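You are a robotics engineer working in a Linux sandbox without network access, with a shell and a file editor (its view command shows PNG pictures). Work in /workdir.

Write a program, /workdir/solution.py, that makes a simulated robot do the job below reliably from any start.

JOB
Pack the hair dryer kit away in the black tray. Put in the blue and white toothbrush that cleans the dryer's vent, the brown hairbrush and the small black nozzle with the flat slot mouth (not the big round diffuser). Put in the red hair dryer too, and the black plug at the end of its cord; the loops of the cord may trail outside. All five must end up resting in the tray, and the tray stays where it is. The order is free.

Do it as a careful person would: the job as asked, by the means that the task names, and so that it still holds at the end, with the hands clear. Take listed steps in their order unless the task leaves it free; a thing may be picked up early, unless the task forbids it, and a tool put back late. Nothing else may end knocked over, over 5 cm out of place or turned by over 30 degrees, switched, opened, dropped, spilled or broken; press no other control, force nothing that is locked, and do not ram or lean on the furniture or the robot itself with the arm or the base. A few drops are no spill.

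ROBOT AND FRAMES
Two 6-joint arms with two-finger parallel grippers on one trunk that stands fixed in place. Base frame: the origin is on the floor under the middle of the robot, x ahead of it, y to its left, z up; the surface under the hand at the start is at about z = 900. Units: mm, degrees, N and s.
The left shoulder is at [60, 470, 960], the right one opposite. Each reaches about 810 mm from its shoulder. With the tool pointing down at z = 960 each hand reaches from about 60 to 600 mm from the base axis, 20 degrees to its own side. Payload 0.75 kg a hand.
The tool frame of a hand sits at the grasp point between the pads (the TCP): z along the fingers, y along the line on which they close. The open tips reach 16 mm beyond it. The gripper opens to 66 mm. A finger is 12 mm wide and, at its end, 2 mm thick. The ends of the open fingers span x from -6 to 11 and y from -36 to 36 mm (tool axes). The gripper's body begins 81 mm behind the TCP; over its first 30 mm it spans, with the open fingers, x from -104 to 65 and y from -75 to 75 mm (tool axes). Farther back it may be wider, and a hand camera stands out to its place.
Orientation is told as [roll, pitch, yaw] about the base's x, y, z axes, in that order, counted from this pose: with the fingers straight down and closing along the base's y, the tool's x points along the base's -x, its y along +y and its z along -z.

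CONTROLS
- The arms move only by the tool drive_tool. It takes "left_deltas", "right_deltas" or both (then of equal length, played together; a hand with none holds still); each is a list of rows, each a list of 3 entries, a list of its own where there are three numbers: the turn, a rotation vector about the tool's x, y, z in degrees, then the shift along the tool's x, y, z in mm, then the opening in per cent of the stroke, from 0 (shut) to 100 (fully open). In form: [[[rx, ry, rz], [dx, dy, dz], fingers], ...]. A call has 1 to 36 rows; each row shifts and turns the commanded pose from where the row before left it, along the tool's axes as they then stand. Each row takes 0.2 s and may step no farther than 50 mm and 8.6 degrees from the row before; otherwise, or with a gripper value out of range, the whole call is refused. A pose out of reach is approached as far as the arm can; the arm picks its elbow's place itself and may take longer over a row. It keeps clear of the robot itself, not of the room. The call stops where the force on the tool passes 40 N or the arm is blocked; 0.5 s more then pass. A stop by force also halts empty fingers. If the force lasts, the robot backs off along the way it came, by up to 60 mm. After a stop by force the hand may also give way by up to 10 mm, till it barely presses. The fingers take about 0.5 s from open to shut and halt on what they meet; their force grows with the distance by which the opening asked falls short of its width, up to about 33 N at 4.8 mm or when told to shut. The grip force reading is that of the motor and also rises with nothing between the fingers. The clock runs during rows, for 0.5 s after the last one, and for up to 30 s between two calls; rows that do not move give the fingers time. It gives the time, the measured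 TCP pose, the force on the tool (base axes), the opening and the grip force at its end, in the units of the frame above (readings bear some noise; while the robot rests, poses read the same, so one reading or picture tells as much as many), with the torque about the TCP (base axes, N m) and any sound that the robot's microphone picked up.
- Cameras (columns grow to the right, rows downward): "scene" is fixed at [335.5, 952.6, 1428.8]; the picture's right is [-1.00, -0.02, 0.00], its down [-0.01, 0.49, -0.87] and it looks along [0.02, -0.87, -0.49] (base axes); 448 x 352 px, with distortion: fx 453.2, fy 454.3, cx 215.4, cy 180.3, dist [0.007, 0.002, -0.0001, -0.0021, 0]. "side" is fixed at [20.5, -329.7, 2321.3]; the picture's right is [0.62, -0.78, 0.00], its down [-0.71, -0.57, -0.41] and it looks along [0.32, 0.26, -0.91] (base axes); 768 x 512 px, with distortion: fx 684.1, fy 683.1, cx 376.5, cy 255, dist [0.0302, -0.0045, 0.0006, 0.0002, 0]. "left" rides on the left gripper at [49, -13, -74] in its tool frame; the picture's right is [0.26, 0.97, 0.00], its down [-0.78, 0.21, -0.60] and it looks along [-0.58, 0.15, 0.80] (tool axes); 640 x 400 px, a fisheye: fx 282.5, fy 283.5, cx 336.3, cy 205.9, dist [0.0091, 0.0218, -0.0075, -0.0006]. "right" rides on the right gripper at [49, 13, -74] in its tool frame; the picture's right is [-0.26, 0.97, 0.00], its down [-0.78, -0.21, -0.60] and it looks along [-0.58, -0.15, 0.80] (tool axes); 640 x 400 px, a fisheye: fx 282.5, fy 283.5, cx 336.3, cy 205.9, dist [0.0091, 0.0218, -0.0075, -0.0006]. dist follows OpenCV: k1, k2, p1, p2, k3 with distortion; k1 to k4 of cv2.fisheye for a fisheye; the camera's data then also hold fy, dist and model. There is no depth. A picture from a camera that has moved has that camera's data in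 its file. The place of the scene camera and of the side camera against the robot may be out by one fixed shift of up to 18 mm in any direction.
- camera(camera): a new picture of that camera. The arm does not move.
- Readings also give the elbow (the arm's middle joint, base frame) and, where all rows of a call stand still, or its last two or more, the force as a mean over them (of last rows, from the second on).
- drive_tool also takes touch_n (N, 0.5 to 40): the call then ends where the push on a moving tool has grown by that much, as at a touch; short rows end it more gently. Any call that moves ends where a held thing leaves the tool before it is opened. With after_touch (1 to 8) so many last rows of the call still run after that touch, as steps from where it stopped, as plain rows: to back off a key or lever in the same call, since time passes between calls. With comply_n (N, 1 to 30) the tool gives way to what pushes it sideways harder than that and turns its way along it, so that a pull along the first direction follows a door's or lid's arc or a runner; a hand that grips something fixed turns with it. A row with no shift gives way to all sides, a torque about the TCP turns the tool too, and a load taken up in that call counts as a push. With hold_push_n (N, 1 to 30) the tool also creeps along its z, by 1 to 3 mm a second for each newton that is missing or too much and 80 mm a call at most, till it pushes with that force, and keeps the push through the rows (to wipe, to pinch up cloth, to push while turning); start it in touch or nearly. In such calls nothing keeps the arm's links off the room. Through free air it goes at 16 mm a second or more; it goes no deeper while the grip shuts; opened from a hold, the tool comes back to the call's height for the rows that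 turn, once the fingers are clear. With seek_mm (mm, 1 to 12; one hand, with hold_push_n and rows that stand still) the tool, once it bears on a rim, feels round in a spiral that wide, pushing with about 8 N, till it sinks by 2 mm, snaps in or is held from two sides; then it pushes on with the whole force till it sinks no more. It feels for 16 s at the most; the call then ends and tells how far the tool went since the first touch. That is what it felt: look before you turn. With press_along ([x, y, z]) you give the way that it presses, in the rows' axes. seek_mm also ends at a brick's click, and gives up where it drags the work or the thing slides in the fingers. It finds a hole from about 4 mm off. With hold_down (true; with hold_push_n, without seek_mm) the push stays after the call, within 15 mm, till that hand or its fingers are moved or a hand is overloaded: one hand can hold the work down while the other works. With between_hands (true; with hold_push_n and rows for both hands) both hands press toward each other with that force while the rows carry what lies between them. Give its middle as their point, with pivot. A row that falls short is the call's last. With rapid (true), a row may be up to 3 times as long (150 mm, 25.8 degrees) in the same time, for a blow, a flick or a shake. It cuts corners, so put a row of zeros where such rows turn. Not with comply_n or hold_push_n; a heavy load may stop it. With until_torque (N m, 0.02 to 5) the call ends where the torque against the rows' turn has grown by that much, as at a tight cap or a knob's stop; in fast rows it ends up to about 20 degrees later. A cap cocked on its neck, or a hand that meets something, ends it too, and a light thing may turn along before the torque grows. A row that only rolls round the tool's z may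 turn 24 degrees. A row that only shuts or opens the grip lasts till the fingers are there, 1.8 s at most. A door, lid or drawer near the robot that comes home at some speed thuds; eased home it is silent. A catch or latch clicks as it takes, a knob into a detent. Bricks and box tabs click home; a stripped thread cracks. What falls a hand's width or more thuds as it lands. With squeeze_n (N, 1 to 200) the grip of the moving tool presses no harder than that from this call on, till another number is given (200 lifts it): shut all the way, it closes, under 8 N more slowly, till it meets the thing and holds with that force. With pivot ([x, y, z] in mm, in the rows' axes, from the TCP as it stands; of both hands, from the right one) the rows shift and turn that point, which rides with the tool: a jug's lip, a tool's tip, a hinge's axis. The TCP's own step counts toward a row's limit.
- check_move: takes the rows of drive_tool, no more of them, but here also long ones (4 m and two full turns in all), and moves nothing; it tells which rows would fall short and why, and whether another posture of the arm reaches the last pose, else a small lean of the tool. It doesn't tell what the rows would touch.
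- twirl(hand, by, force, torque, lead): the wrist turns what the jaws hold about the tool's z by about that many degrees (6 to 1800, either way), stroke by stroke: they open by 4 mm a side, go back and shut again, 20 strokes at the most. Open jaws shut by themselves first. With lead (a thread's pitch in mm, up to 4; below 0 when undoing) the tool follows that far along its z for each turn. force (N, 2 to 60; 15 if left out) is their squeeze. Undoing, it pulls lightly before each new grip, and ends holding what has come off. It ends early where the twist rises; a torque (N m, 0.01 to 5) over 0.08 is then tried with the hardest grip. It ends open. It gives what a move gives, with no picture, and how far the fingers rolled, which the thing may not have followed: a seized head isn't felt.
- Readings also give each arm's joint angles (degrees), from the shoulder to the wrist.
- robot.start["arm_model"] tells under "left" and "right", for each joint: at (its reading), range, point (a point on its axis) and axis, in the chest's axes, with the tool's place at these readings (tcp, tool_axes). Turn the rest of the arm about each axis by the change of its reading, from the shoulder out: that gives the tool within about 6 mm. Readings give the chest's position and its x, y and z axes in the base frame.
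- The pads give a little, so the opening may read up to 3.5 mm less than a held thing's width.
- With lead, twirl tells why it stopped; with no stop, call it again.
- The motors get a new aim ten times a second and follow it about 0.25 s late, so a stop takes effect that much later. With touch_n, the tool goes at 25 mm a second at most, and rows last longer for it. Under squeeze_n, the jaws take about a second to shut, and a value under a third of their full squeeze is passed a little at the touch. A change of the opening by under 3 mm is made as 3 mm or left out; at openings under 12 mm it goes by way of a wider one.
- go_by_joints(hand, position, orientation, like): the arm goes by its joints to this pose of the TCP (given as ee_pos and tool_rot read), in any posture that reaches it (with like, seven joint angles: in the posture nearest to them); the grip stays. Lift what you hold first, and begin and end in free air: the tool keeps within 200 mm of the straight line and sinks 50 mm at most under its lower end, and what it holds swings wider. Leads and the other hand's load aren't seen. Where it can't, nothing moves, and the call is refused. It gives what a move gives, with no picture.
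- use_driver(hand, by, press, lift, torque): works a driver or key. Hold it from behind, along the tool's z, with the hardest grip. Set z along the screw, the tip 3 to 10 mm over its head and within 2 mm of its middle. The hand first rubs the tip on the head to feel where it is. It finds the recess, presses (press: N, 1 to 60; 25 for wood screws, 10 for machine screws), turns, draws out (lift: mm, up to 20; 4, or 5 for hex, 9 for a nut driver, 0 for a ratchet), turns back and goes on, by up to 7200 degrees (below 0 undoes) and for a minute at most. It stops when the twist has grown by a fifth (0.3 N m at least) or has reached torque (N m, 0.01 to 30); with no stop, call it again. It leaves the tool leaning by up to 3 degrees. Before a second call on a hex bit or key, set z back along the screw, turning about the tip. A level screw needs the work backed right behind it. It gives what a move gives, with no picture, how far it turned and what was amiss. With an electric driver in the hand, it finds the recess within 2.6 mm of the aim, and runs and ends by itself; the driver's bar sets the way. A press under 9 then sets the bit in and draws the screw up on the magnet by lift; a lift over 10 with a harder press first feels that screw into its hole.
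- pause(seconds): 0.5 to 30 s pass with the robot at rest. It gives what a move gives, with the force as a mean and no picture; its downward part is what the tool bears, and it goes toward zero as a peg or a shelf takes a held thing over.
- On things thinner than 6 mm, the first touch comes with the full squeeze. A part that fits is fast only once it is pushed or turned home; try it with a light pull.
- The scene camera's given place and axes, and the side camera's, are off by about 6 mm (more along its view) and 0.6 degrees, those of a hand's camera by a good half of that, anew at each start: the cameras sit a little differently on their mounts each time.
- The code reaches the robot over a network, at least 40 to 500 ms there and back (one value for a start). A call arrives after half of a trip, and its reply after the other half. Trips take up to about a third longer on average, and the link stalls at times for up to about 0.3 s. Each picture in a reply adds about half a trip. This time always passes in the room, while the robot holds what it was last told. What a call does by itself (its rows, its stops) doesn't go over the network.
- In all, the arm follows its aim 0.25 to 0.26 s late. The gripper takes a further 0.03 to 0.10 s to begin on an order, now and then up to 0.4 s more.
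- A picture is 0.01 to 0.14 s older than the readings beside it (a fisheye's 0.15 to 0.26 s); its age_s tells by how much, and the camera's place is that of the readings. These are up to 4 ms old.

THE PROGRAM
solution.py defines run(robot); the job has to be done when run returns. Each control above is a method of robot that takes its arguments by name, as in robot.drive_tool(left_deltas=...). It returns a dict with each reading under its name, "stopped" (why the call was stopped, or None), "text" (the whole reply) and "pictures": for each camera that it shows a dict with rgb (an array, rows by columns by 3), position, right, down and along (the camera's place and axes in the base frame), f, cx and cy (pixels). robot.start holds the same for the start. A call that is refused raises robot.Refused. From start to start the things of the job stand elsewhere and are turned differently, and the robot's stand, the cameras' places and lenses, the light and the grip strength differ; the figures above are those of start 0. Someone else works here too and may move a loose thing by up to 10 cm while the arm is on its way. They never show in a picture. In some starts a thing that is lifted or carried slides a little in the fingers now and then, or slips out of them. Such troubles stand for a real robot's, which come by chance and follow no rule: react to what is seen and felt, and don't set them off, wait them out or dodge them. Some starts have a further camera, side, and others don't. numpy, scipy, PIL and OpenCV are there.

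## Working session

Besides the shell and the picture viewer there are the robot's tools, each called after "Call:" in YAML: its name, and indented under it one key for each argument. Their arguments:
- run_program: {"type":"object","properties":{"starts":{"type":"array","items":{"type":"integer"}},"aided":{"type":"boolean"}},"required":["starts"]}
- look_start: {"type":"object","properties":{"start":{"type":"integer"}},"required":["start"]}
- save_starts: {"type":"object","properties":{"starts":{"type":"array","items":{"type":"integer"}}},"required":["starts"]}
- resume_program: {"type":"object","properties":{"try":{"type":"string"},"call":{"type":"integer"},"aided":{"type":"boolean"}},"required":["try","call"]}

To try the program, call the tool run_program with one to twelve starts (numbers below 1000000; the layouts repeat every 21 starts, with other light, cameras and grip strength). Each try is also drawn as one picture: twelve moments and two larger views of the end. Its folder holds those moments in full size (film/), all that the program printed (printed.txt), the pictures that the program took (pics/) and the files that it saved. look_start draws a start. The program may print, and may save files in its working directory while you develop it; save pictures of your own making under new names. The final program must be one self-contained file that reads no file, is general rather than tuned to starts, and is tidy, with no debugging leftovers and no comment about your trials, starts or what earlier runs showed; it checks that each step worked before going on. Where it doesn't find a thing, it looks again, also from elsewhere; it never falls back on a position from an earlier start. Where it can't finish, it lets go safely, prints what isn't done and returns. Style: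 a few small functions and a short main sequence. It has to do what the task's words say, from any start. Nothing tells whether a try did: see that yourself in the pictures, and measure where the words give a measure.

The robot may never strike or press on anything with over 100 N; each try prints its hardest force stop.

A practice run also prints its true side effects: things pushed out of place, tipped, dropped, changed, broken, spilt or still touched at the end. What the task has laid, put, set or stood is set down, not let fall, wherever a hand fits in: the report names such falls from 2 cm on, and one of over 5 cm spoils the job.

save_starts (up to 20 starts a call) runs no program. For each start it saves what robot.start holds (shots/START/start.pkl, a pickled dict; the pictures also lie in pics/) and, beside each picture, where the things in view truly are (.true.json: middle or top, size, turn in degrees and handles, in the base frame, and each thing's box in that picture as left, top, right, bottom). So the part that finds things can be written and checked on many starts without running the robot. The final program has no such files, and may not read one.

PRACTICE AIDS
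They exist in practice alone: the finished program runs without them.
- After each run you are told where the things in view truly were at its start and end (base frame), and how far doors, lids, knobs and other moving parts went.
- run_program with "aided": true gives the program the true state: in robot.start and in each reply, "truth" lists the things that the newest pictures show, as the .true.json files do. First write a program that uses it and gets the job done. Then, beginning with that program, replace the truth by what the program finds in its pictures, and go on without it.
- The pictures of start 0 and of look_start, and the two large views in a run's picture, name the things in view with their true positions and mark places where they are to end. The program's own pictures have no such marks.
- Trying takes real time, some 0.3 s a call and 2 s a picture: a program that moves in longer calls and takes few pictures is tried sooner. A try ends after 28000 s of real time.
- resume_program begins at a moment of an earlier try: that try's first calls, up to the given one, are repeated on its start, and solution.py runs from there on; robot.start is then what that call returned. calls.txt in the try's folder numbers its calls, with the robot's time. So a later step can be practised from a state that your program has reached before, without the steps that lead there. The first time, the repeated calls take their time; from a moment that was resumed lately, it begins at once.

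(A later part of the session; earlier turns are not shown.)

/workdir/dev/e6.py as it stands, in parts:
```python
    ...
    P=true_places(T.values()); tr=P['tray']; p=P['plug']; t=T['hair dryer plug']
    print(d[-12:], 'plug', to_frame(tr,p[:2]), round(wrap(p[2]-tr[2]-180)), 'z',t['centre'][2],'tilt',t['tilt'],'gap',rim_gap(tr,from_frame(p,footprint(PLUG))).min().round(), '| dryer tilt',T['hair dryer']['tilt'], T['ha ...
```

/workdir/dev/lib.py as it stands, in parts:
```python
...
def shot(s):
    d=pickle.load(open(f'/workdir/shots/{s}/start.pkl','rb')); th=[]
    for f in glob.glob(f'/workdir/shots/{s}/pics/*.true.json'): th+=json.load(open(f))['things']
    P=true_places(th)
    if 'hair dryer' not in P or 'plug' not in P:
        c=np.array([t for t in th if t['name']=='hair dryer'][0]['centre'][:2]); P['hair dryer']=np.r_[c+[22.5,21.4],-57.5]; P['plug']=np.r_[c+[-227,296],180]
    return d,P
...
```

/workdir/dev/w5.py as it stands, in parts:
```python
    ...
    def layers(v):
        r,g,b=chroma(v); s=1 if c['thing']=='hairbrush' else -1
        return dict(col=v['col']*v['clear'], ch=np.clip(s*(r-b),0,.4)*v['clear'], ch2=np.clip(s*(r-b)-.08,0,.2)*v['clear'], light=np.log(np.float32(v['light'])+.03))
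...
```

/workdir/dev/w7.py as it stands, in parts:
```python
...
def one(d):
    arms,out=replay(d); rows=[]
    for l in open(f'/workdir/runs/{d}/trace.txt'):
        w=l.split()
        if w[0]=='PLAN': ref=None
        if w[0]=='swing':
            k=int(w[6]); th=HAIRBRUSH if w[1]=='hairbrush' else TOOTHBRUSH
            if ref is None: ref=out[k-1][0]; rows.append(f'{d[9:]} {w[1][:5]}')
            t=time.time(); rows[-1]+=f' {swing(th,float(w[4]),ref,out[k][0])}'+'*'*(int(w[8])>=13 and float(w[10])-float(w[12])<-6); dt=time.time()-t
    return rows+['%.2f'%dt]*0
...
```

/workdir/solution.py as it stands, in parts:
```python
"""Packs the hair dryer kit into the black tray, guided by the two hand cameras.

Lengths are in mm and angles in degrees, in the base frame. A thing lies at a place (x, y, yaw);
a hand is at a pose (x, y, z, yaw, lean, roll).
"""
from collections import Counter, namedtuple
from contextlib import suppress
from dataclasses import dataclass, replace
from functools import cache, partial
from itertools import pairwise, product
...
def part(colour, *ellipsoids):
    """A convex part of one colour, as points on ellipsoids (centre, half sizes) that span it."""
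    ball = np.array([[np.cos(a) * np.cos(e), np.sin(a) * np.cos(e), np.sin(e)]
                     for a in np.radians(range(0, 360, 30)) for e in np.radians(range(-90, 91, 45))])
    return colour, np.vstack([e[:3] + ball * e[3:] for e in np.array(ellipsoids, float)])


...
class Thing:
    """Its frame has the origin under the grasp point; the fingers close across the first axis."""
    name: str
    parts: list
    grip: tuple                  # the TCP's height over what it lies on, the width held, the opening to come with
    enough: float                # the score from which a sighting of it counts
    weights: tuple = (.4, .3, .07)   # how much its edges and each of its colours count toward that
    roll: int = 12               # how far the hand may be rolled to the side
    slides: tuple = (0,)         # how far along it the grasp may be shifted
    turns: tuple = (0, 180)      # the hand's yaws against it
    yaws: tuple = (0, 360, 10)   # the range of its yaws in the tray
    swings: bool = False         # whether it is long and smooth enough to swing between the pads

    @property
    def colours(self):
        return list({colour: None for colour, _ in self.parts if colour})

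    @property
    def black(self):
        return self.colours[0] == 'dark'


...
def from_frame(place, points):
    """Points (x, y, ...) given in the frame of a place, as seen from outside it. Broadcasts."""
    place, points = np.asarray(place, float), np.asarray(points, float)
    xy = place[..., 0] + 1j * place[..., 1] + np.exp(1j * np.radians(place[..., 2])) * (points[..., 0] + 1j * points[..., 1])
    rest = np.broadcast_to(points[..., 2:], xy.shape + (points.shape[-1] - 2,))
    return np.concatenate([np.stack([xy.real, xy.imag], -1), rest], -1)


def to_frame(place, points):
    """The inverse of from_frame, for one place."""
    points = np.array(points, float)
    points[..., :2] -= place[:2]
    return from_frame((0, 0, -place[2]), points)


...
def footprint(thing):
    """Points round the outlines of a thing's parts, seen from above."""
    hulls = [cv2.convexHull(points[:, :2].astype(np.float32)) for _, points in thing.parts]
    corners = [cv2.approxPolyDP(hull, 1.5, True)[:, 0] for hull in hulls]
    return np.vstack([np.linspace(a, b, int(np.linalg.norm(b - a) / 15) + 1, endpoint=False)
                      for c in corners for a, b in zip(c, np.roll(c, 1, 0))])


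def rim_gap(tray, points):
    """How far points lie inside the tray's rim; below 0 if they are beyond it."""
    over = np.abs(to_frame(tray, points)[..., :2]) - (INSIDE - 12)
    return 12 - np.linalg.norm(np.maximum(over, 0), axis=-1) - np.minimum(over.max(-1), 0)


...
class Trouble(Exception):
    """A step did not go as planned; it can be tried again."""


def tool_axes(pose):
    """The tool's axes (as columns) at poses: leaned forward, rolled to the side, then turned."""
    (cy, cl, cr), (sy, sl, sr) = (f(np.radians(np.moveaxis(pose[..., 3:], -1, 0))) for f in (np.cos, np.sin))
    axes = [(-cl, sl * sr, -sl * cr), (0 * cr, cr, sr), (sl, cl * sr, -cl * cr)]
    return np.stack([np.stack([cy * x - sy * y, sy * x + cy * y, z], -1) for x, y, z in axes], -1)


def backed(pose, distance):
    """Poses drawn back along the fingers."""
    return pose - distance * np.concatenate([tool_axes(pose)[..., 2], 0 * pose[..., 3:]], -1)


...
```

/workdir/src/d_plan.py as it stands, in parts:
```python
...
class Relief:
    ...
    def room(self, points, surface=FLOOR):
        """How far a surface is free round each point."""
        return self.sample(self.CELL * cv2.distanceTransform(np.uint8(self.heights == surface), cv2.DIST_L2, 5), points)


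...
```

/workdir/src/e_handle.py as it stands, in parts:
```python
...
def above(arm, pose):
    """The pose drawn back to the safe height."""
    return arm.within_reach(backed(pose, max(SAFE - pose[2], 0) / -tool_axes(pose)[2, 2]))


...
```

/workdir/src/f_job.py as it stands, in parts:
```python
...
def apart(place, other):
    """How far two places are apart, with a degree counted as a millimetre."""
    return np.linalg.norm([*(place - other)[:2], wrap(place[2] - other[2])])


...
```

```bash
cd /workdir; cat src/[a-f]_*.py > dev/old_final.py
cat > src/a_shapes.py <<'EOF'
"""Packs the hair dryer kit into the black tray, guided by the two hand cameras.

The hands look over the counter, calibrate themselves on the tray's outline and find the five things by their shapes
and colours. Each thing is then looked at from close by, grasped, carried low and set down, and the tray is inspected.
Whatever has moved, slipped or not come to lie within the rim is found and packed again.

Lengths are in mm and angles in degrees, in the base frame. A thing lies at a place (x, y, yaw). A hand is at a pose
(x, y, z, yaw, lean, roll). A grasp is (slide along the thing, height, turn against the thing, lean, roll).
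"""
from collections import Counter, namedtuple
from contextlib import suppress
from dataclasses import dataclass, replace
from functools import cache, partial
from itertools import pairwise, product

import cv2
import numpy as np
from scipy.optimize import least_squares
from scipy.spatial import ConvexHull
from scipy.spatial.transform import Rotation

COUNTER, FLOOR, RIM = 900., 904., 920.   # heights of the counter, the tray's floor and its rim
TRAY = np.array([185., 135.])            # half sizes of the tray, outside
INSIDE = TRAY - 10
FRONT = 240.                             # what is nearer than this belongs to the robot
SAFE = 1025.                             # the TCP's height on the way from one thing to the next
STROKE = 66.
RANDOM = np.random.default_rng(0)


class Trouble(Exception):
    """A step did not go as planned; it can be tried again."""


# ---------------------------------------------------------------- the things

def part(colour, *ellipsoids):
    """A convex part of one colour, as points on ellipsoids (centre, half sizes) that span it."""
    ball = np.array([[np.cos(a) * np.cos(e), np.sin(a) * np.cos(e), np.sin(e)]
                     for a in np.radians(range(0, 360, 30)) for e in np.radians(range(-90, 91, 45))])
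    return colour, np.vstack([e[:3] + ball * e[3:] for e in np.array(ellipsoids, float)])


@dataclass(eq=False)
class Thing:
    """Its frame has the origin under the grasp point; the fingers close across the first axis."""
    name: str
    parts: list
    height: float                    # of the TCP at the grasp, over what the thing lies on
    width: float                     # between the fingers
    opening: float                   # with which the fingers come down round it
    enough: float                    # the score from which a sighting of it counts
    weights: tuple = (.4, .3, .07)   # how much its edges and each of its colours count toward that
    roll: int = 12                   # how far the hand may be rolled to the side
    slides: tuple = (0,)             # how far along it the grasp may be shifted
    turns: tuple = (0, 180)          # the hand's yaws against it
    yaws: tuple = (0, 360, 10)       # the range of its yaws in the tray
    swings: bool = False             # whether it is long and smooth enough to swing between the pads

    @property
    def colours(self):
        return list({colour: None for colour, _ in self.parts if colour})

    @property
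    def black(self):
        return self.colours[0] == 'dark'


DRYER = Thing('hair dryer', [
    part('red', (53, 25, 35, 37, 37, 35), (58, -5, 33, 37, 18, 34), (72, -104, 19, 20, 2, 19)),
    part('dark', (16, 0, 27, 6, 19, 17), (-57, 0, 14, 9, 15, 14)),
    part('dark', (-67, 0, 12, 3, 5, 5), (-78, 0, 9, 3, 4, 4))],
    height=25, width=32, opening=62, enough=.35, roll=28, yaws=(60, 111, 5))
PLUG = Thing('plug', [
    part('dark', (-10, 0, 8, 2, 9, 6), (14, 0, 9, 1, 14, 8)),
    part('dark', (17, -11, 9, 4, 6, 9), (17, 11, 9, 4, 6, 9)),
    part('dark', (-30, 0, 6, 1, 4.5, 4.5), (-12, 0, 8, 1, 6.5, 6)),
    *(part('brass', (22, y, 9, 1, 1.2, 2), (35, y, 9, 1, 1.2, 2)) for y in (-6.4, 6.4))],
    height=14, width=24, opening=38, enough=.42, weights=(.55, .08, .3), yaws=(130, 191, 10))
HAIRBRUSH = Thing('hairbrush', [
    part('brown', (-74, 0, 9, 13, 13, 9), (10, 0, 9, 5, 11, 9)),
    part('brown', (10, 0, 9, 3, 11, 8), (45, 0, 9, 10, 28, 9), (85, 0, 9, 20, 32, 9), (118, 0, 9, 28, 28, 9)),
    part('dark', (68, 0, 21, 20, 24, 5), (118, 0, 21, 22, 24, 5)),
    part(None, (70, 0, 38, 10, 18, 4), (125, 0, 38, 10, 18, 4))],
    height=18, width=24, opening=48, enough=.38, slides=(0, 8, -15), swings=True)
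TOOTHBRUSH = Thing('toothbrush', [
    part('blue', (-44, 0, 5, 1, 7.5, 5), (27, 0, 5, 3, 5.5, 4)),
    part(None, (-65, 0, 5, 7, 7, 5), (-46, 0, 5, 1, 7, 5)),
    part(None, (32, 0, 5, 2, 5, 3), (110, 0, 8, 6, 6, 8)),
    part('pale', (58, 0, 5, 1, 4.5, 3), (86, 0, 5, 1, 5, 3))],
    height=14, width=13, opening=36, enough=.52, weights=(.25, .3, .2), roll=4, slides=(0, 20, 40, -25, -50),
    swings=True)
NOZZLE = Thing('nozzle', [
    part('dark', (0, 0, 1, 24, 24, 1), (0, 0, 12, 24, 24, 1), (-27, 0, 54, 6, 7, 2), (27, 0, 54, 6, 7, 2)),
    part('hollow', (0, 0, 55, 31, 5.5, 1))],
    height=19, width=48, opening=66, enough=.47, weights=(.5, .17, .2), turns=(0, 180, 25, -25, 155, -155),
    yaws=(0, 360, 30))
BARREL, FUNNEL = (replace(thing, parts=thing.parts[:1]) for thing in (DRYER, NOZZLE))
CORD = replace(PLUG, parts=[part(None, (-30, 0, 6, 4, 4, 4), (-85, 0, 6, 4, 4, 4))])   # its stiff end at the plug

# The plug goes first, since the cord would push it against the rim once the dryer lies in the tray.
KIT = [PLUG, DRYER, HAIRBRUSH, TOOTHBRUSH, NOZZLE]
BY_SIZE = [DRYER, HAIRBRUSH, TOOTHBRUSH, NOZZLE, PLUG]


# ---------------------------------------------------------------- geometry

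def wrap(angle):
    return (angle + 180) % 360 - 180


def apart(place, other):
    """How far two places are apart, with a degree counted as a millimetre."""
    return np.linalg.norm([*(place - other)[:2], wrap(place[2] - other[2])])


def from_frame(place, points):
    """Points (x, y, ...) given in the frame of a place, as seen from outside it. Broadcasts."""
    place, points = np.asarray(place, float), np.asarray(points, float)
    turned = np.exp(1j * np.radians(place[..., 2])) * (points[..., 0] + 1j * points[..., 1])
    xy = place[..., 0] + 1j * place[..., 1] + turned
    rest = np.broadcast_to(points[..., 2:], xy.shape + (points.shape[-1] - 2,))
    return np.concatenate([np.stack([xy.real, xy.imag], -1), rest], -1)


def to_frame(place, points):
    """The inverse of from_frame, for one place."""
    points = np.array(points, float)
    points[..., :2] -= place[:2]
    return from_frame((0, 0, -place[2]), points)


def grid_round(centre, half, cell, height):
    steps = np.arange(-int(half / cell), int(half / cell) + 1) * cell
    return np.stack(np.broadcast_arrays(centre[0] + steps, centre[1] + steps[:, None], height), -1)


@cache
def footprint(thing):
    """Points round the outlines of a thing's parts, seen from above."""
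    hulls = [cv2.convexHull(points[:, :2].astype(np.float32)) for _, points in thing.parts]
    corners = [cv2.approxPolyDP(hull, 1.5, True)[:, 0] for hull in hulls]
    return np.vstack([np.linspace(a, b, int(np.linalg.norm(b - a) / 15) + 1, endpoint=False)
                      for c in corners for a, b in zip(c, np.roll(c, 1, 0))])


def rim_gap(tray, points):
    """How far points lie inside the tray's rim; below 0 if they are beyond it."""
    over = np.abs(to_frame(tray, points)[..., :2]) - (INSIDE - 12)
    return 12 - np.linalg.norm(np.maximum(over, 0), axis=-1) - np.minimum(over.max(-1), 0)


def rest_height(tray, place):
    return FLOOR if rim_gap(tray, place[:2]) > 0 else COUNTER


def tool_axes(pose):
    """The tool's axes (as columns) at poses: leaned forward, rolled to the side, then turned."""
    (cy, cl, cr), (sy, sl, sr) = (f(np.radians(np.moveaxis(pose[..., 3:], -1, 0))) for f in (np.cos, np.sin))
    axes = [(-cl, sl * sr, -sl * cr), (0 * cr, cr, sr), (sl, cl * sr, -cl * cr)]
    return np.stack([np.stack([cy * x - sy * y, sy * x + cy * y, z], -1) for x, y, z in axes], -1)


def backed(pose, distance):
    """Poses drawn back along the fingers."""
    return pose - distance * np.concatenate([tool_axes(pose)[..., 2], 0 * pose[..., 3:]], -1)


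def raised(pose, height):
    return pose + np.array([0, 0, height, 0, 0, 0])


def rotation(vector):
    return cv2.Rodrigues(np.radians(vector))[0]


def turn_between(axes, other):
    return Rotation.from_matrix(axes.T @ other).as_rotvec(degrees=True)
EOF
cat > src/b_arm.py <<'EOF'


# ---------------------------------------------------------------- the arms

class Arm:
    """One arm. Its poses are true ones: the calibrated offsets are added to the joints' readings."""
    JOINTS = [0, 1, 3, 4, 5, 6]
    WRIST = 200.   # from the wrist to the TCP

    def __init__(self, robot, name):
        self.robot, self.name = robot, name
        model, chest = robot.start['arm_model'][name], np.array(robot.start['chest position'])
        self.zero, self.axes, points = (np.array(model[key])[self.JOINTS] for key in ('at', 'axis', 'point'))
        self.points, self.tcp, self.tool = points + chest, model['tcp'] + chest, np.array(model['tool_axes']).T
        self.shoulder = self.points[1]
        self.side = np.sign(self.shoulder[1])
        self.errors = np.zeros(9)                          # the joints' offsets, and the camera's turn on its mount
        self.eye = np.array([49., -13 * self.side, -74])   # the camera's place in the tool's frame
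        self.way = np.zeros(6)                             # the direction in which each joint was last driven
        self.opening = STROKE
        self.read(robot.start)

    def read(self, reply):
        self.joints = np.array(reply[self.name + '_joint angles'])[self.JOINTS]
        self.width = reply[self.name + '_gripper_width']

    def chain(self, joints):
        """The tool's axes and place at these joint angles, and how they change with them."""
        turn, shift, axes, points = np.eye(3), np.zeros(3), [], []
        for axis, point, angle in zip(self.axes, self.points, joints - self.zero):
            axes.append(turn @ axis)
            points.append(turn @ point + shift)
            turn = turn @ rotation(axis * angle)
            shift = points[-1] - turn @ point
        tcp = turn @ self.tcp + shift
        return turn @ self.tool, tcp, np.hstack([np.radians(np.cross(axes, tcp - points)), axes]).T

    def solve(self, pose, joints):
        """The joint readings, near the given ones, at which the hand is at the pose."""
        wanted = tool_axes(pose)
        for _ in range(6):
            axes, tcp, rates = self.chain(joints + self.errors[:6])
            miss = np.r_[pose[:3] - tcp, axes @ turn_between(axes, wanted)]
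            joints = joints + np.clip(np.linalg.lstsq(rates, miss, rcond=None)[0], -10, 10)
        return joints

    @property
    def pose(self):
        axes, tcp, _ = self.chain(self.joints + self.errors[:6])
        lean, roll, yaw = Rotation.from_matrix(axes * [-1, 1, -1]).as_euler('yxz', degrees=True)
        return np.r_[tcp, yaw, -lean, roll]

    def wrist(self, pose):
        """The wrist's place, from the shoulder."""
        return pose[..., :3] - self.WRIST * tool_axes(pose)[..., 2] - self.shoulder

    def twist(self, pose):
        """The hand's yaw against the arm's own bearing."""
        wrist = self.wrist(pose)
        return wrap(pose[..., 3] - np.degrees(np.arctan2(wrist[..., 1], wrist[..., 0])))

    def within_reach(self, pose, reach=598):
        """The pose, drawn in toward the shoulder till the wrist is within that reach."""
        wrist = self.wrist(pose)
        scale = np.sqrt(reach ** 2 - wrist[2] ** 2) / np.linalg.norm(wrist[:2])
        return pose + np.r_[min(scale - 1, 0) * wrist[:2], 0, 0, 0, 0]

    def path(self, start, goal, step):
        """Poses up to the goal: the wrist goes straight and its last joint stays within its range."""
        change = goal - start
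        change[3] = wrap(change[3])
        change[3] += 360 * np.round((self.twist(goal) - self.twist(start) - change[3]) / 360)
        count = int(np.ceil((np.linalg.norm(change[:3]) + 5 * np.linalg.norm(change[3:]) + 1e-6) / step))
        shares = np.linspace(0, 1, count + 1)[1:, None]
        poses = start + shares * change
        poses[:, :2] += (self.wrist(start) * (1 - shares) + self.wrist(goal) * shares - self.wrist(poses))[:, :2]
        return poses

    def drive(self, steps):
        """Plays steps (turn, shift) with the present opening."""
        rows = [[turn.tolist(), shift.tolist(), float(100 * self.opening / STROKE)] for turn, shift in steps]
        for start in range(0, len(rows), 36):
            reply = self.robot.drive_tool(**{self.name + '_deltas': rows[start:start + 36]})
            self.read(reply)
            if reply['stopped']:
                self.way = np.zeros(6)
                raise Trouble(f'the {self.name} arm was {reply["stopped"]}')

    def move(self, goal, step=35):
        """Goes to the pose and tells by how much it is missed.

        Where a joint turns round, the lag that friction gives it is taken up first."""
        start = self.pose
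        play = np.array([.12, .3 + .0012 * np.linalg.norm(start[:2] - self.shoulder[:2]), .48, .1, .25, .2])
        joints, aims = self.joints, [self.joints + self.way * play]
        for pose in self.path(start, goal, step):
            ahead = self.solve(pose, joints)
            way = np.where(np.abs(ahead - joints) > .04, np.sign(ahead - joints), self.way)
            if (way != self.way).any():
                aims.append(joints + way * play)
            joints, self.way = ahead, way
            aims.append(joints + way * play)
        self.drive([(turn_between(axes, next_axes), axes.T @ (next_tcp - tcp))
                    for (axes, tcp, _), (next_axes, next_tcp, _) in pairwise(map(self.chain, aims))])
        return np.linalg.norm(self.pose[:3] - goal[:3])

    def set_fingers(self, opening):
        self.opening = opening
        self.drive([(np.zeros(3), np.zeros(3))] * 2)
EOF
cat > src/c_vision.py <<'EOF'


# ---------------------------------------------------------------- pictures

# Where the open fingers show in the left hand's picture; in the right hand's they are mirrored.
FINGERS = [[(-40, 150), (30, 128), (110, 133), (264, 108), (268, 165), (215, 260), (170, 370), (140, 400), (-40, 400)],
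           [(400, 185), (420, 148), (545, 226), (600, 236), (630, 270), (680, 400), (423, 400), (416, 280)]]
# The corner of each fingertip, counted from the picture's middle column, and the two edges that meet there.
TIPS = [[(-90, 127), (-40, 5), (-2, 40)], [(90, 171), (34, 22), (-18, 36)]]


def soft(value):
    return np.clip(value, -1, 1)


def morph(operation, picture, size):
    return cv2.morphologyEx(picture, operation, np.ones((size, size)))


grown, shrunk = partial(morph, cv2.MORPH_DILATE), partial(morph, cv2.MORPH_ERODE)


def fill(picture, points, value):
    cv2.fillConvexPoly(picture, cv2.convexHull(np.int32(np.round(points * 16))), value, shift=4)


def slopes(picture, blur):
    """The gradient as complex numbers."""
    along_rows, along_columns = np.gradient(cv2.GaussianBlur(np.float32(picture), (0, 0), blur))
    return along_columns + 1j * along_rows


def colours_of(rgb):
    """How much each pixel of a picture, in which the counter is white, looks like each colour (-1 to 1)."""
    light, (red, green, blue) = rgb.mean(2), np.moveaxis(np.log(rgb + .06), 2, 0)
    warm, yellow = red - green, green - blue
    gilt = morph(cv2.MORPH_TOPHAT, rgb[..., 1] - rgb[..., 2], 9) * (grown(cv2.blur(warm, (5, 5)), 7) < .25)
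    depth = morph(cv2.MORPH_BLACKHAT, np.log(np.minimum(light, .25) + .03), 35)
    return {
        'red': morph(cv2.MORPH_CLOSE, soft(np.minimum(warm - .4, .3 * warm + .05 - yellow) / .1), 11),
        'brown': soft(np.minimum(np.minimum(warm - .2, yellow - .1), yellow - .3 * warm) / .07),
        'blue': soft((blue - red - .4) / .15),
        'tinted': soft((np.abs(red - blue) - .18) / .1),
        'brass': grown(soft((gilt - .032) / .014), 2),
        'pale': soft((morph(cv2.MORPH_TOPHAT, light, 19) - .07) / .04),
        'dark': soft(np.minimum(.45 - light, .25 - np.abs(red - blue)) / .08),
        'hollow': soft((depth - .5) / .2)}


class View:
    """A picture of a hand camera: its brightness and colours, and the ways between its pixels and the room."""

    def __init__(self, arm, picture):
        self.arm, self.joints = arm, arm.joints
        self.mount = arm.chain(arm.joints)[0].T @ np.array([picture[key] for key in ('right', 'down', 'along')]).T
        self.centre, self.focal = np.array([picture['cx'], picture['cy']]), np.array([picture['f'], picture['fy']])
        self.lens = np.r_[picture['dist'][::-1], 1]
        clear = cv2.circle(np.zeros(picture['rgb'].shape[:2], np.uint8), tuple(map(int, self.centre)), 316, 1, -1)
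        for finger in map(np.array, FINGERS):
            cv2.fillPoly(clear, [finger if arm.side > 0 else finger * [-1, 1] + [674, 0]], 0)
        self.clear = cv2.erode(clear, np.ones((3, 3)), borderValue=0) > 0
        rgb = cv2.GaussianBlur(picture['rgb'].astype(np.float32), (0, 0), .8)
        seen = rgb[self.clear]
        rgb /= np.median(seen[seen.sum(1) > .7 * np.percentile(seen.sum(1), 97)], 0)
        self.light, self.colours = rgb.mean(2), colours_of(rgb)

    def camera(self, errors=None):
        """The camera's true axes and place."""
        errors = self.arm.errors if errors is None else errors
        axes, tcp, _ = self.arm.chain(self.joints + errors[:6])
        return axes @ rotation(errors[6:]) @ self.mount, tcp + axes @ self.arm.eye

    def pixels(self, points):
        axes, eye = self.camera()
        rays = (points - eye) @ axes
        across = np.linalg.norm(rays[..., :2], axis=-1, keepdims=True) + 1e-9
        angle = np.arctan2(across, rays[..., 2:])
        return self.centre + self.focal * rays[..., :2] / across * angle * np.polyval(self.lens, angle ** 2)

    def rays(self, pixels):
        flat = (pixels - self.centre) / self.focal
        angle = bent = np.linalg.norm(flat, axis=-1, keepdims=True) + 1e-9
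        for _ in range(5):
            angle = bent / np.polyval(self.lens, angle ** 2)
        return np.concatenate([flat / bent * np.sin(angle), np.cos(angle)], -1)

    def on_grid(self, layers, grid):
        """Layers of the picture as they fall on a grid of points; zero where nothing is seen."""
        pixels = self.pixels(grid).astype(np.float32)
        return [cv2.remap(np.float32(layer * self.clear), pixels, None, cv2.INTER_LINEAR) for layer in layers]


def on_plane(eye, rays, height):
    return eye + rays * (height - eye[2]) / np.minimum(rays[..., 2:], -.05)


# ---------------------------------------------------------------- the tray, and calibrating on it

ERRORS = np.array([1, .6, .6, 3, 3, 3, .35, .35, .35])   # how far an arm's errors may be from zero
GATES = 100, 40, 15, 6, 3   # how many pixels a point may lie off the tray's outline, round by round
AGREEING = 500              # how many points of the outline have to agree with a fit


def place_camera(views):
    """Finds where an arm's camera sits on its hand, if the corners of both fingertips show clearly in its pictures."""
    arm, dark = views[0].arm, soft((.45 - np.max([view.light for view in views], 0)) / .1)
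    across, offsets = [], []
    for (corner, *edges), y in zip(np.array(TIPS) * [int(arm.side), 1], (-33.8, 33.8)):
        wedge = -np.ones((33, 33), np.float32)
        fill(wedge, 16 + np.array([(0, 0), *edges, sum(edges)]), 1)
        left, top = corner + (307, -30)
        score = cv2.filter2D(dark, -1, wedge / wedge.size)[top:top + 61, left:left + 61]
        if score.max() < .9:
            return
        ray = views[0].mount @ views[0].rays(np.add((left, top), cv2.minMaxLoc(score)[3]))
        across.append(np.eye(3) - np.outer(ray, ray))
        offsets.append(across[-1] @ (8.6, y * arm.side, 16))
    arm.eye = np.linalg.solve(sum(across), sum(offsets))


def spot_tray(views):
    """The rough place of the tray: a dark oblong of its size with the light counter round it."""
    grid, best = grid_round((480, 0), 700, 8, RIM), (-np.inf, None)
    dark = soft(sum(view.on_grid([soft((.45 - view.light) / .1)], grid)[0] for view in views) / 2)
    for yaw in range(-90, 90, 5):
        gap = rim_gap((0, 0, yaw), grid_round((0, 0), 280, 8, 0))
        weights = np.select([gap > 50, gap > 0, gap > -20, gap > -50], [.3, 1, 0, -1])
        score = cv2.filter2D(dark, -1, weights, borderType=cv2.BORDER_CONSTANT)
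        best = max(best, (score.max(), (*grid.reshape(-1, 3)[score.argmax(), :2], yaw)))
    return np.array(best[1])


def outline_miss(view, rays, tray, errors=None):
    """By how many pixels rays pass inside the tray's outline."""
    axes, eye = view.camera(errors)
    gap = np.maximum(*(rim_gap(tray, on_plane(eye, rays @ axes.T, height)) for height in (COUNTER, RIM - 3)))
    distance = np.linalg.norm(on_plane(eye, rays @ axes.T, RIM) - eye, axis=-1)
    return (gap + 10) * 280 * (eye[2] - RIM) ** .5 / distance ** 1.5


def tray_border(view, tray):
    """Rays to the border of the dark areas that lie mostly on the tray, and to points just beyond it."""
    dark = morph(cv2.MORPH_OPEN, np.uint8((view.light < .45) & view.clear), 13)
    count, areas = cv2.connectedComponents(dark)
    rows, columns = (index[::7] for index in np.nonzero(dark))
    inside = outline_miss(view, view.rays(np.c_[columns, rows]), tray) > 0
    dark = np.uint8(np.bincount(areas[rows, columns], inside - .4, count) > 10)[areas]
    border = (grown(dark, 3) > dark) & (view.light > .45) & (shrunk(np.uint8(view.clear), 7) > 0)
    rows, columns = (index[::3] for index in np.nonzero(border))
    slope = slopes(view.light, 2)[rows, columns]
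    outward = np.c_[slope.real, slope.imag] / (np.abs(slope)[:, None] + 1e-9)
    pixels = np.c_[columns, rows] - outward / 2
    return view.rays(np.stack([pixels, pixels + 2 * outward]))


def fit_tray(views, tray, spread, gates=GATES):
    """Fits the tray's place and the errors of the views' arms, known so far to that spread, to the tray's outline.

    Sets the arms' errors; gives how many points of the outline agree with the place, and the place."""
    arms = list({view.arm: None for view in views})
    prior = np.concatenate([tray] + [arm.errors for arm in arms])
    spread = np.concatenate([[30, 30, 5]] + [spread] * len(arms))

    def misses(shift, borders):
        values = prior + shift * spread
        errors = dict(zip(arms, values[3:].reshape(-1, 9)))
        return [outline_miss(view, rays, values[:3], errors[view.arm]) for view, rays in zip(views, borders)]

    def residuals(shift, borders, gate):
        return np.r_[np.arctan(np.concatenate(misses(shift, borders)) * 3 / gate), shift * 2]

    borders, shift = [tray_border(view, tray) for view in views], np.zeros(len(prior))
    for gate in gates:
        near = [rays[0][(np.abs(at) < gate) & (at - beyond > .8)]
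                for rays, (at, beyond) in zip(borders, misses(shift, borders))]
        shift = least_squares(residuals, shift, args=(near, gate), max_nfev=8).x
    values = prior + shift * spread
    for arm, errors in zip(arms, values[3:].reshape(-1, 9)):
        arm.errors = errors
    return np.sum(np.abs(np.concatenate(misses(shift, near))) < 1.5), values[:3]
EOF
cat > src/c_xfind.py <<'EOF'


# ---------------------------------------------------------------- finding the things

Sighting = namedtuple('Sighting', 'score place')


def first(entries):
    return entries[0]


def ranked(sightings):
    return sorted(sightings, key=first, reverse=True)


def evidence(view, thing, tray, surface, grid, cell):
    """What a view shows on a grid: whether it is seen, its edges' doubled direction, and the thing's colours."""
    seen, light, *colours = view.on_grid([1, view.light] + [view.colours[name] for name in thing.colours], grid)
    sure = shrunk(seen, 7) > .99
    if thing.black:   # the tray's black rim is left out, but the plug's pins may lie against it
        gap = rim_gap(tray, grid)
        own = gap > (-7 if thing is PLUG else 4) if surface == FLOOR else gap < -11
        sure, colours = sure & own, [colour * own for colour in colours]
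    slope = slopes(np.log(light + .03), 1) / cell
    edges = slope ** 2 / (np.abs(slope) ** 2 + .001) * sure
    return np.float32([seen, edges.real, edges.imag] + colours)


def pattern(thing, place, surface, eye, cell, reach):
    """The weights for the layers of evidence, for a thing as it is seen from the eye."""
    labels = np.zeros((2 * reach + 1,) * 2, np.uint8)
    for colour, points in thing.parts:
        shadow = on_plane(eye, from_frame(place, points) + [0, 0, surface] - eye, surface + 10)
        fill(labels, (shadow[:, :2] - place[:2]) / cell + reach, 1 + thing.colours.index(colour) if colour else 255)
    areas = [np.uint8(labels == 1 + k) for k in range(len(thing.colours))]
    rings = [grown(area, 2 * int(7 / cell) + 1) * (labels <= k) for k, area in enumerate(areas)]
    edges = sum(slope ** 2 / (np.abs(slope) + 1e-6) for slope in (slopes(area, .7) for area in areas))
    edges *= grown(np.uint8(labels == 255), 3) == 0
    edges *= thing.weights[0] / np.abs(edges).sum()
    return np.float32([edges.real, edges.imag] + [weight * (area / (area.sum() + 1) - ring / (ring.sum() + 1))
                                                  for weight, area, ring in zip(thing.weights[1:], areas, rings)])


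def visible(view, centre):
    return view.on_grid([1], grid_round(centre, 40, 5, FLOOR))[0].mean()


def best_views(views, centre):
    """The few views that show the surroundings of a point best."""
    worth = [visible(view, centre) / np.sum((view.camera()[1] - np.r_[centre[:2], FLOOR]) ** 2) for view in views]
    return [views[k] for k in np.argsort(worth)[::-1][:3] if worth[k] >= .4 * max(worth)]


def match(thing, views, tray, surface, centre, half, cell, yaws):
    """Sightings of a thing on a surface within half of the centre, the best first.

    Over a wide area the views are merged into one from far above."""
    reach = int((np.linalg.norm(footprint(thing), axis=1).max() + 60) / cell)
    grid = grid_round(centre, half + reach * cell, cell, surface + 10)
    shown = [(view.camera()[1], evidence(view, thing, tray, surface, grid, cell)) for view in views]
    if half > 300:
        total = sum(layers / np.sum((grid - eye) ** 2 / 400 ** 2, -1) ** 3 for eye, layers in shown)
        shown = [(np.r_[centre[:2], 1e5], np.float32(total / (total[0] + .02)))]
    scores = [sum(cv2.matchTemplate(layer, weights, cv2.TM_CCORR) for eye, layers in shown for layer, weights in zip(
        layers[1:], pattern(thing, np.r_[centre[:2], yaw], surface, eye, cell, reach))) for yaw in yaws]
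    grid, turn = grid[reach:-reach, reach:-reach], np.argmax(scores, 0)
    off_surface = ((rim_gap(tray, grid) > 0) != (surface == FLOOR)) | (grid[..., 0] < FRONT)
    best = np.max(scores, 0) / sum(max(visible(view, centre), .7) for view in views) - 2 * off_surface
    peaks = zip(*np.nonzero(best == grown(best, int(80 / cell))))
    return ranked(Sighting(best[at], np.r_[grid[at][:2], wrap(yaws[turn[at]])]) for at in peaks)


def locate(thing, views, tray, expected, half):
    """Sightings of a thing where it is expected and within half of there: in and out of the tray, either way round."""
    views, gap = best_views(views, expected), rim_gap(tray, expected[:2])
    for surface in [surface for surface, near in ((FLOOR, gap > -half), (COUNTER, gap < half)) if near]:
        best = partial(match, thing, views, tray, surface)
        found = [sighting.place for sighting in best(expected, half, 3, range(0, 360, 10))[:3]]
        for place in expected, *found, best(found[0], 60, 3, found[0][2] + np.arange(170, 191, 10))[0].place:
            place = best(place, 6, 1.5, place[2] + np.arange(-8, 9, 4))[0].place
            yield best(place, 2, 1, place[2] + np.arange(-2, 3, 2))[0]


def search(thing, views, tray, others):
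    """Sightings of a thing in the tray, and at the likeliest places on the counter."""
    yield from locate(thing, views, tray, tray, 170)
    seeds = match(FUNNEL if thing is NOZZLE else thing, views, tray, COUNTER, (480, 0), 700, 4, range(0, 360, 10))
    for seed in [seed for seed in seeds[:8] if not mistaken(thing, seed.place, others)][:3]:
        yield from locate(thing, views, tray, seed.place, 30)


def mistaken(thing, place, others):
    """Whether a black thing would lie where another thing is known to be."""
    return thing.black and any(
        cv2.pointPolygonTest(cv2.convexHull(np.float32(points[:, :2])), to_frame(lying, place[:2]), True) > -6
        for other, lying in others for _, points in other.parts)


def swing(thing, lean, before, now):
    """By how much a held thing has swung about the pads between two views: the angle at which its outline fits."""
    def shown(view, colour, angle):
        axes, tcp, _ = view.arm.chain(view.joints + view.arm.errors[:6])
        plane = grid_round((0, 0), 100, 1, 0)[60:-60] @ rotation((0, -lean - angle, 0)) + (0, 0, 3)
        return view.on_grid([view.colours[colour] + 1], tcp + plane @ axes.T)[0]

    def outline(view, angle):
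        slope = slopes(shown(view, 'tinted', angle), 1.5)[near]
        return slope / (np.linalg.norm(slope) + 1e-6)

    near = grown(np.uint8(cv2.blur(shown(before, thing.colours[0], 0), (3, 3)) > 1.1), 15) > 0
    taken = outline(before, 0)
    return max(sorted(range(-24, 25, 2), key=abs), key=lambda angle: np.vdot(taken, outline(now, angle)).real)
EOF
```

```text
(no output)
```

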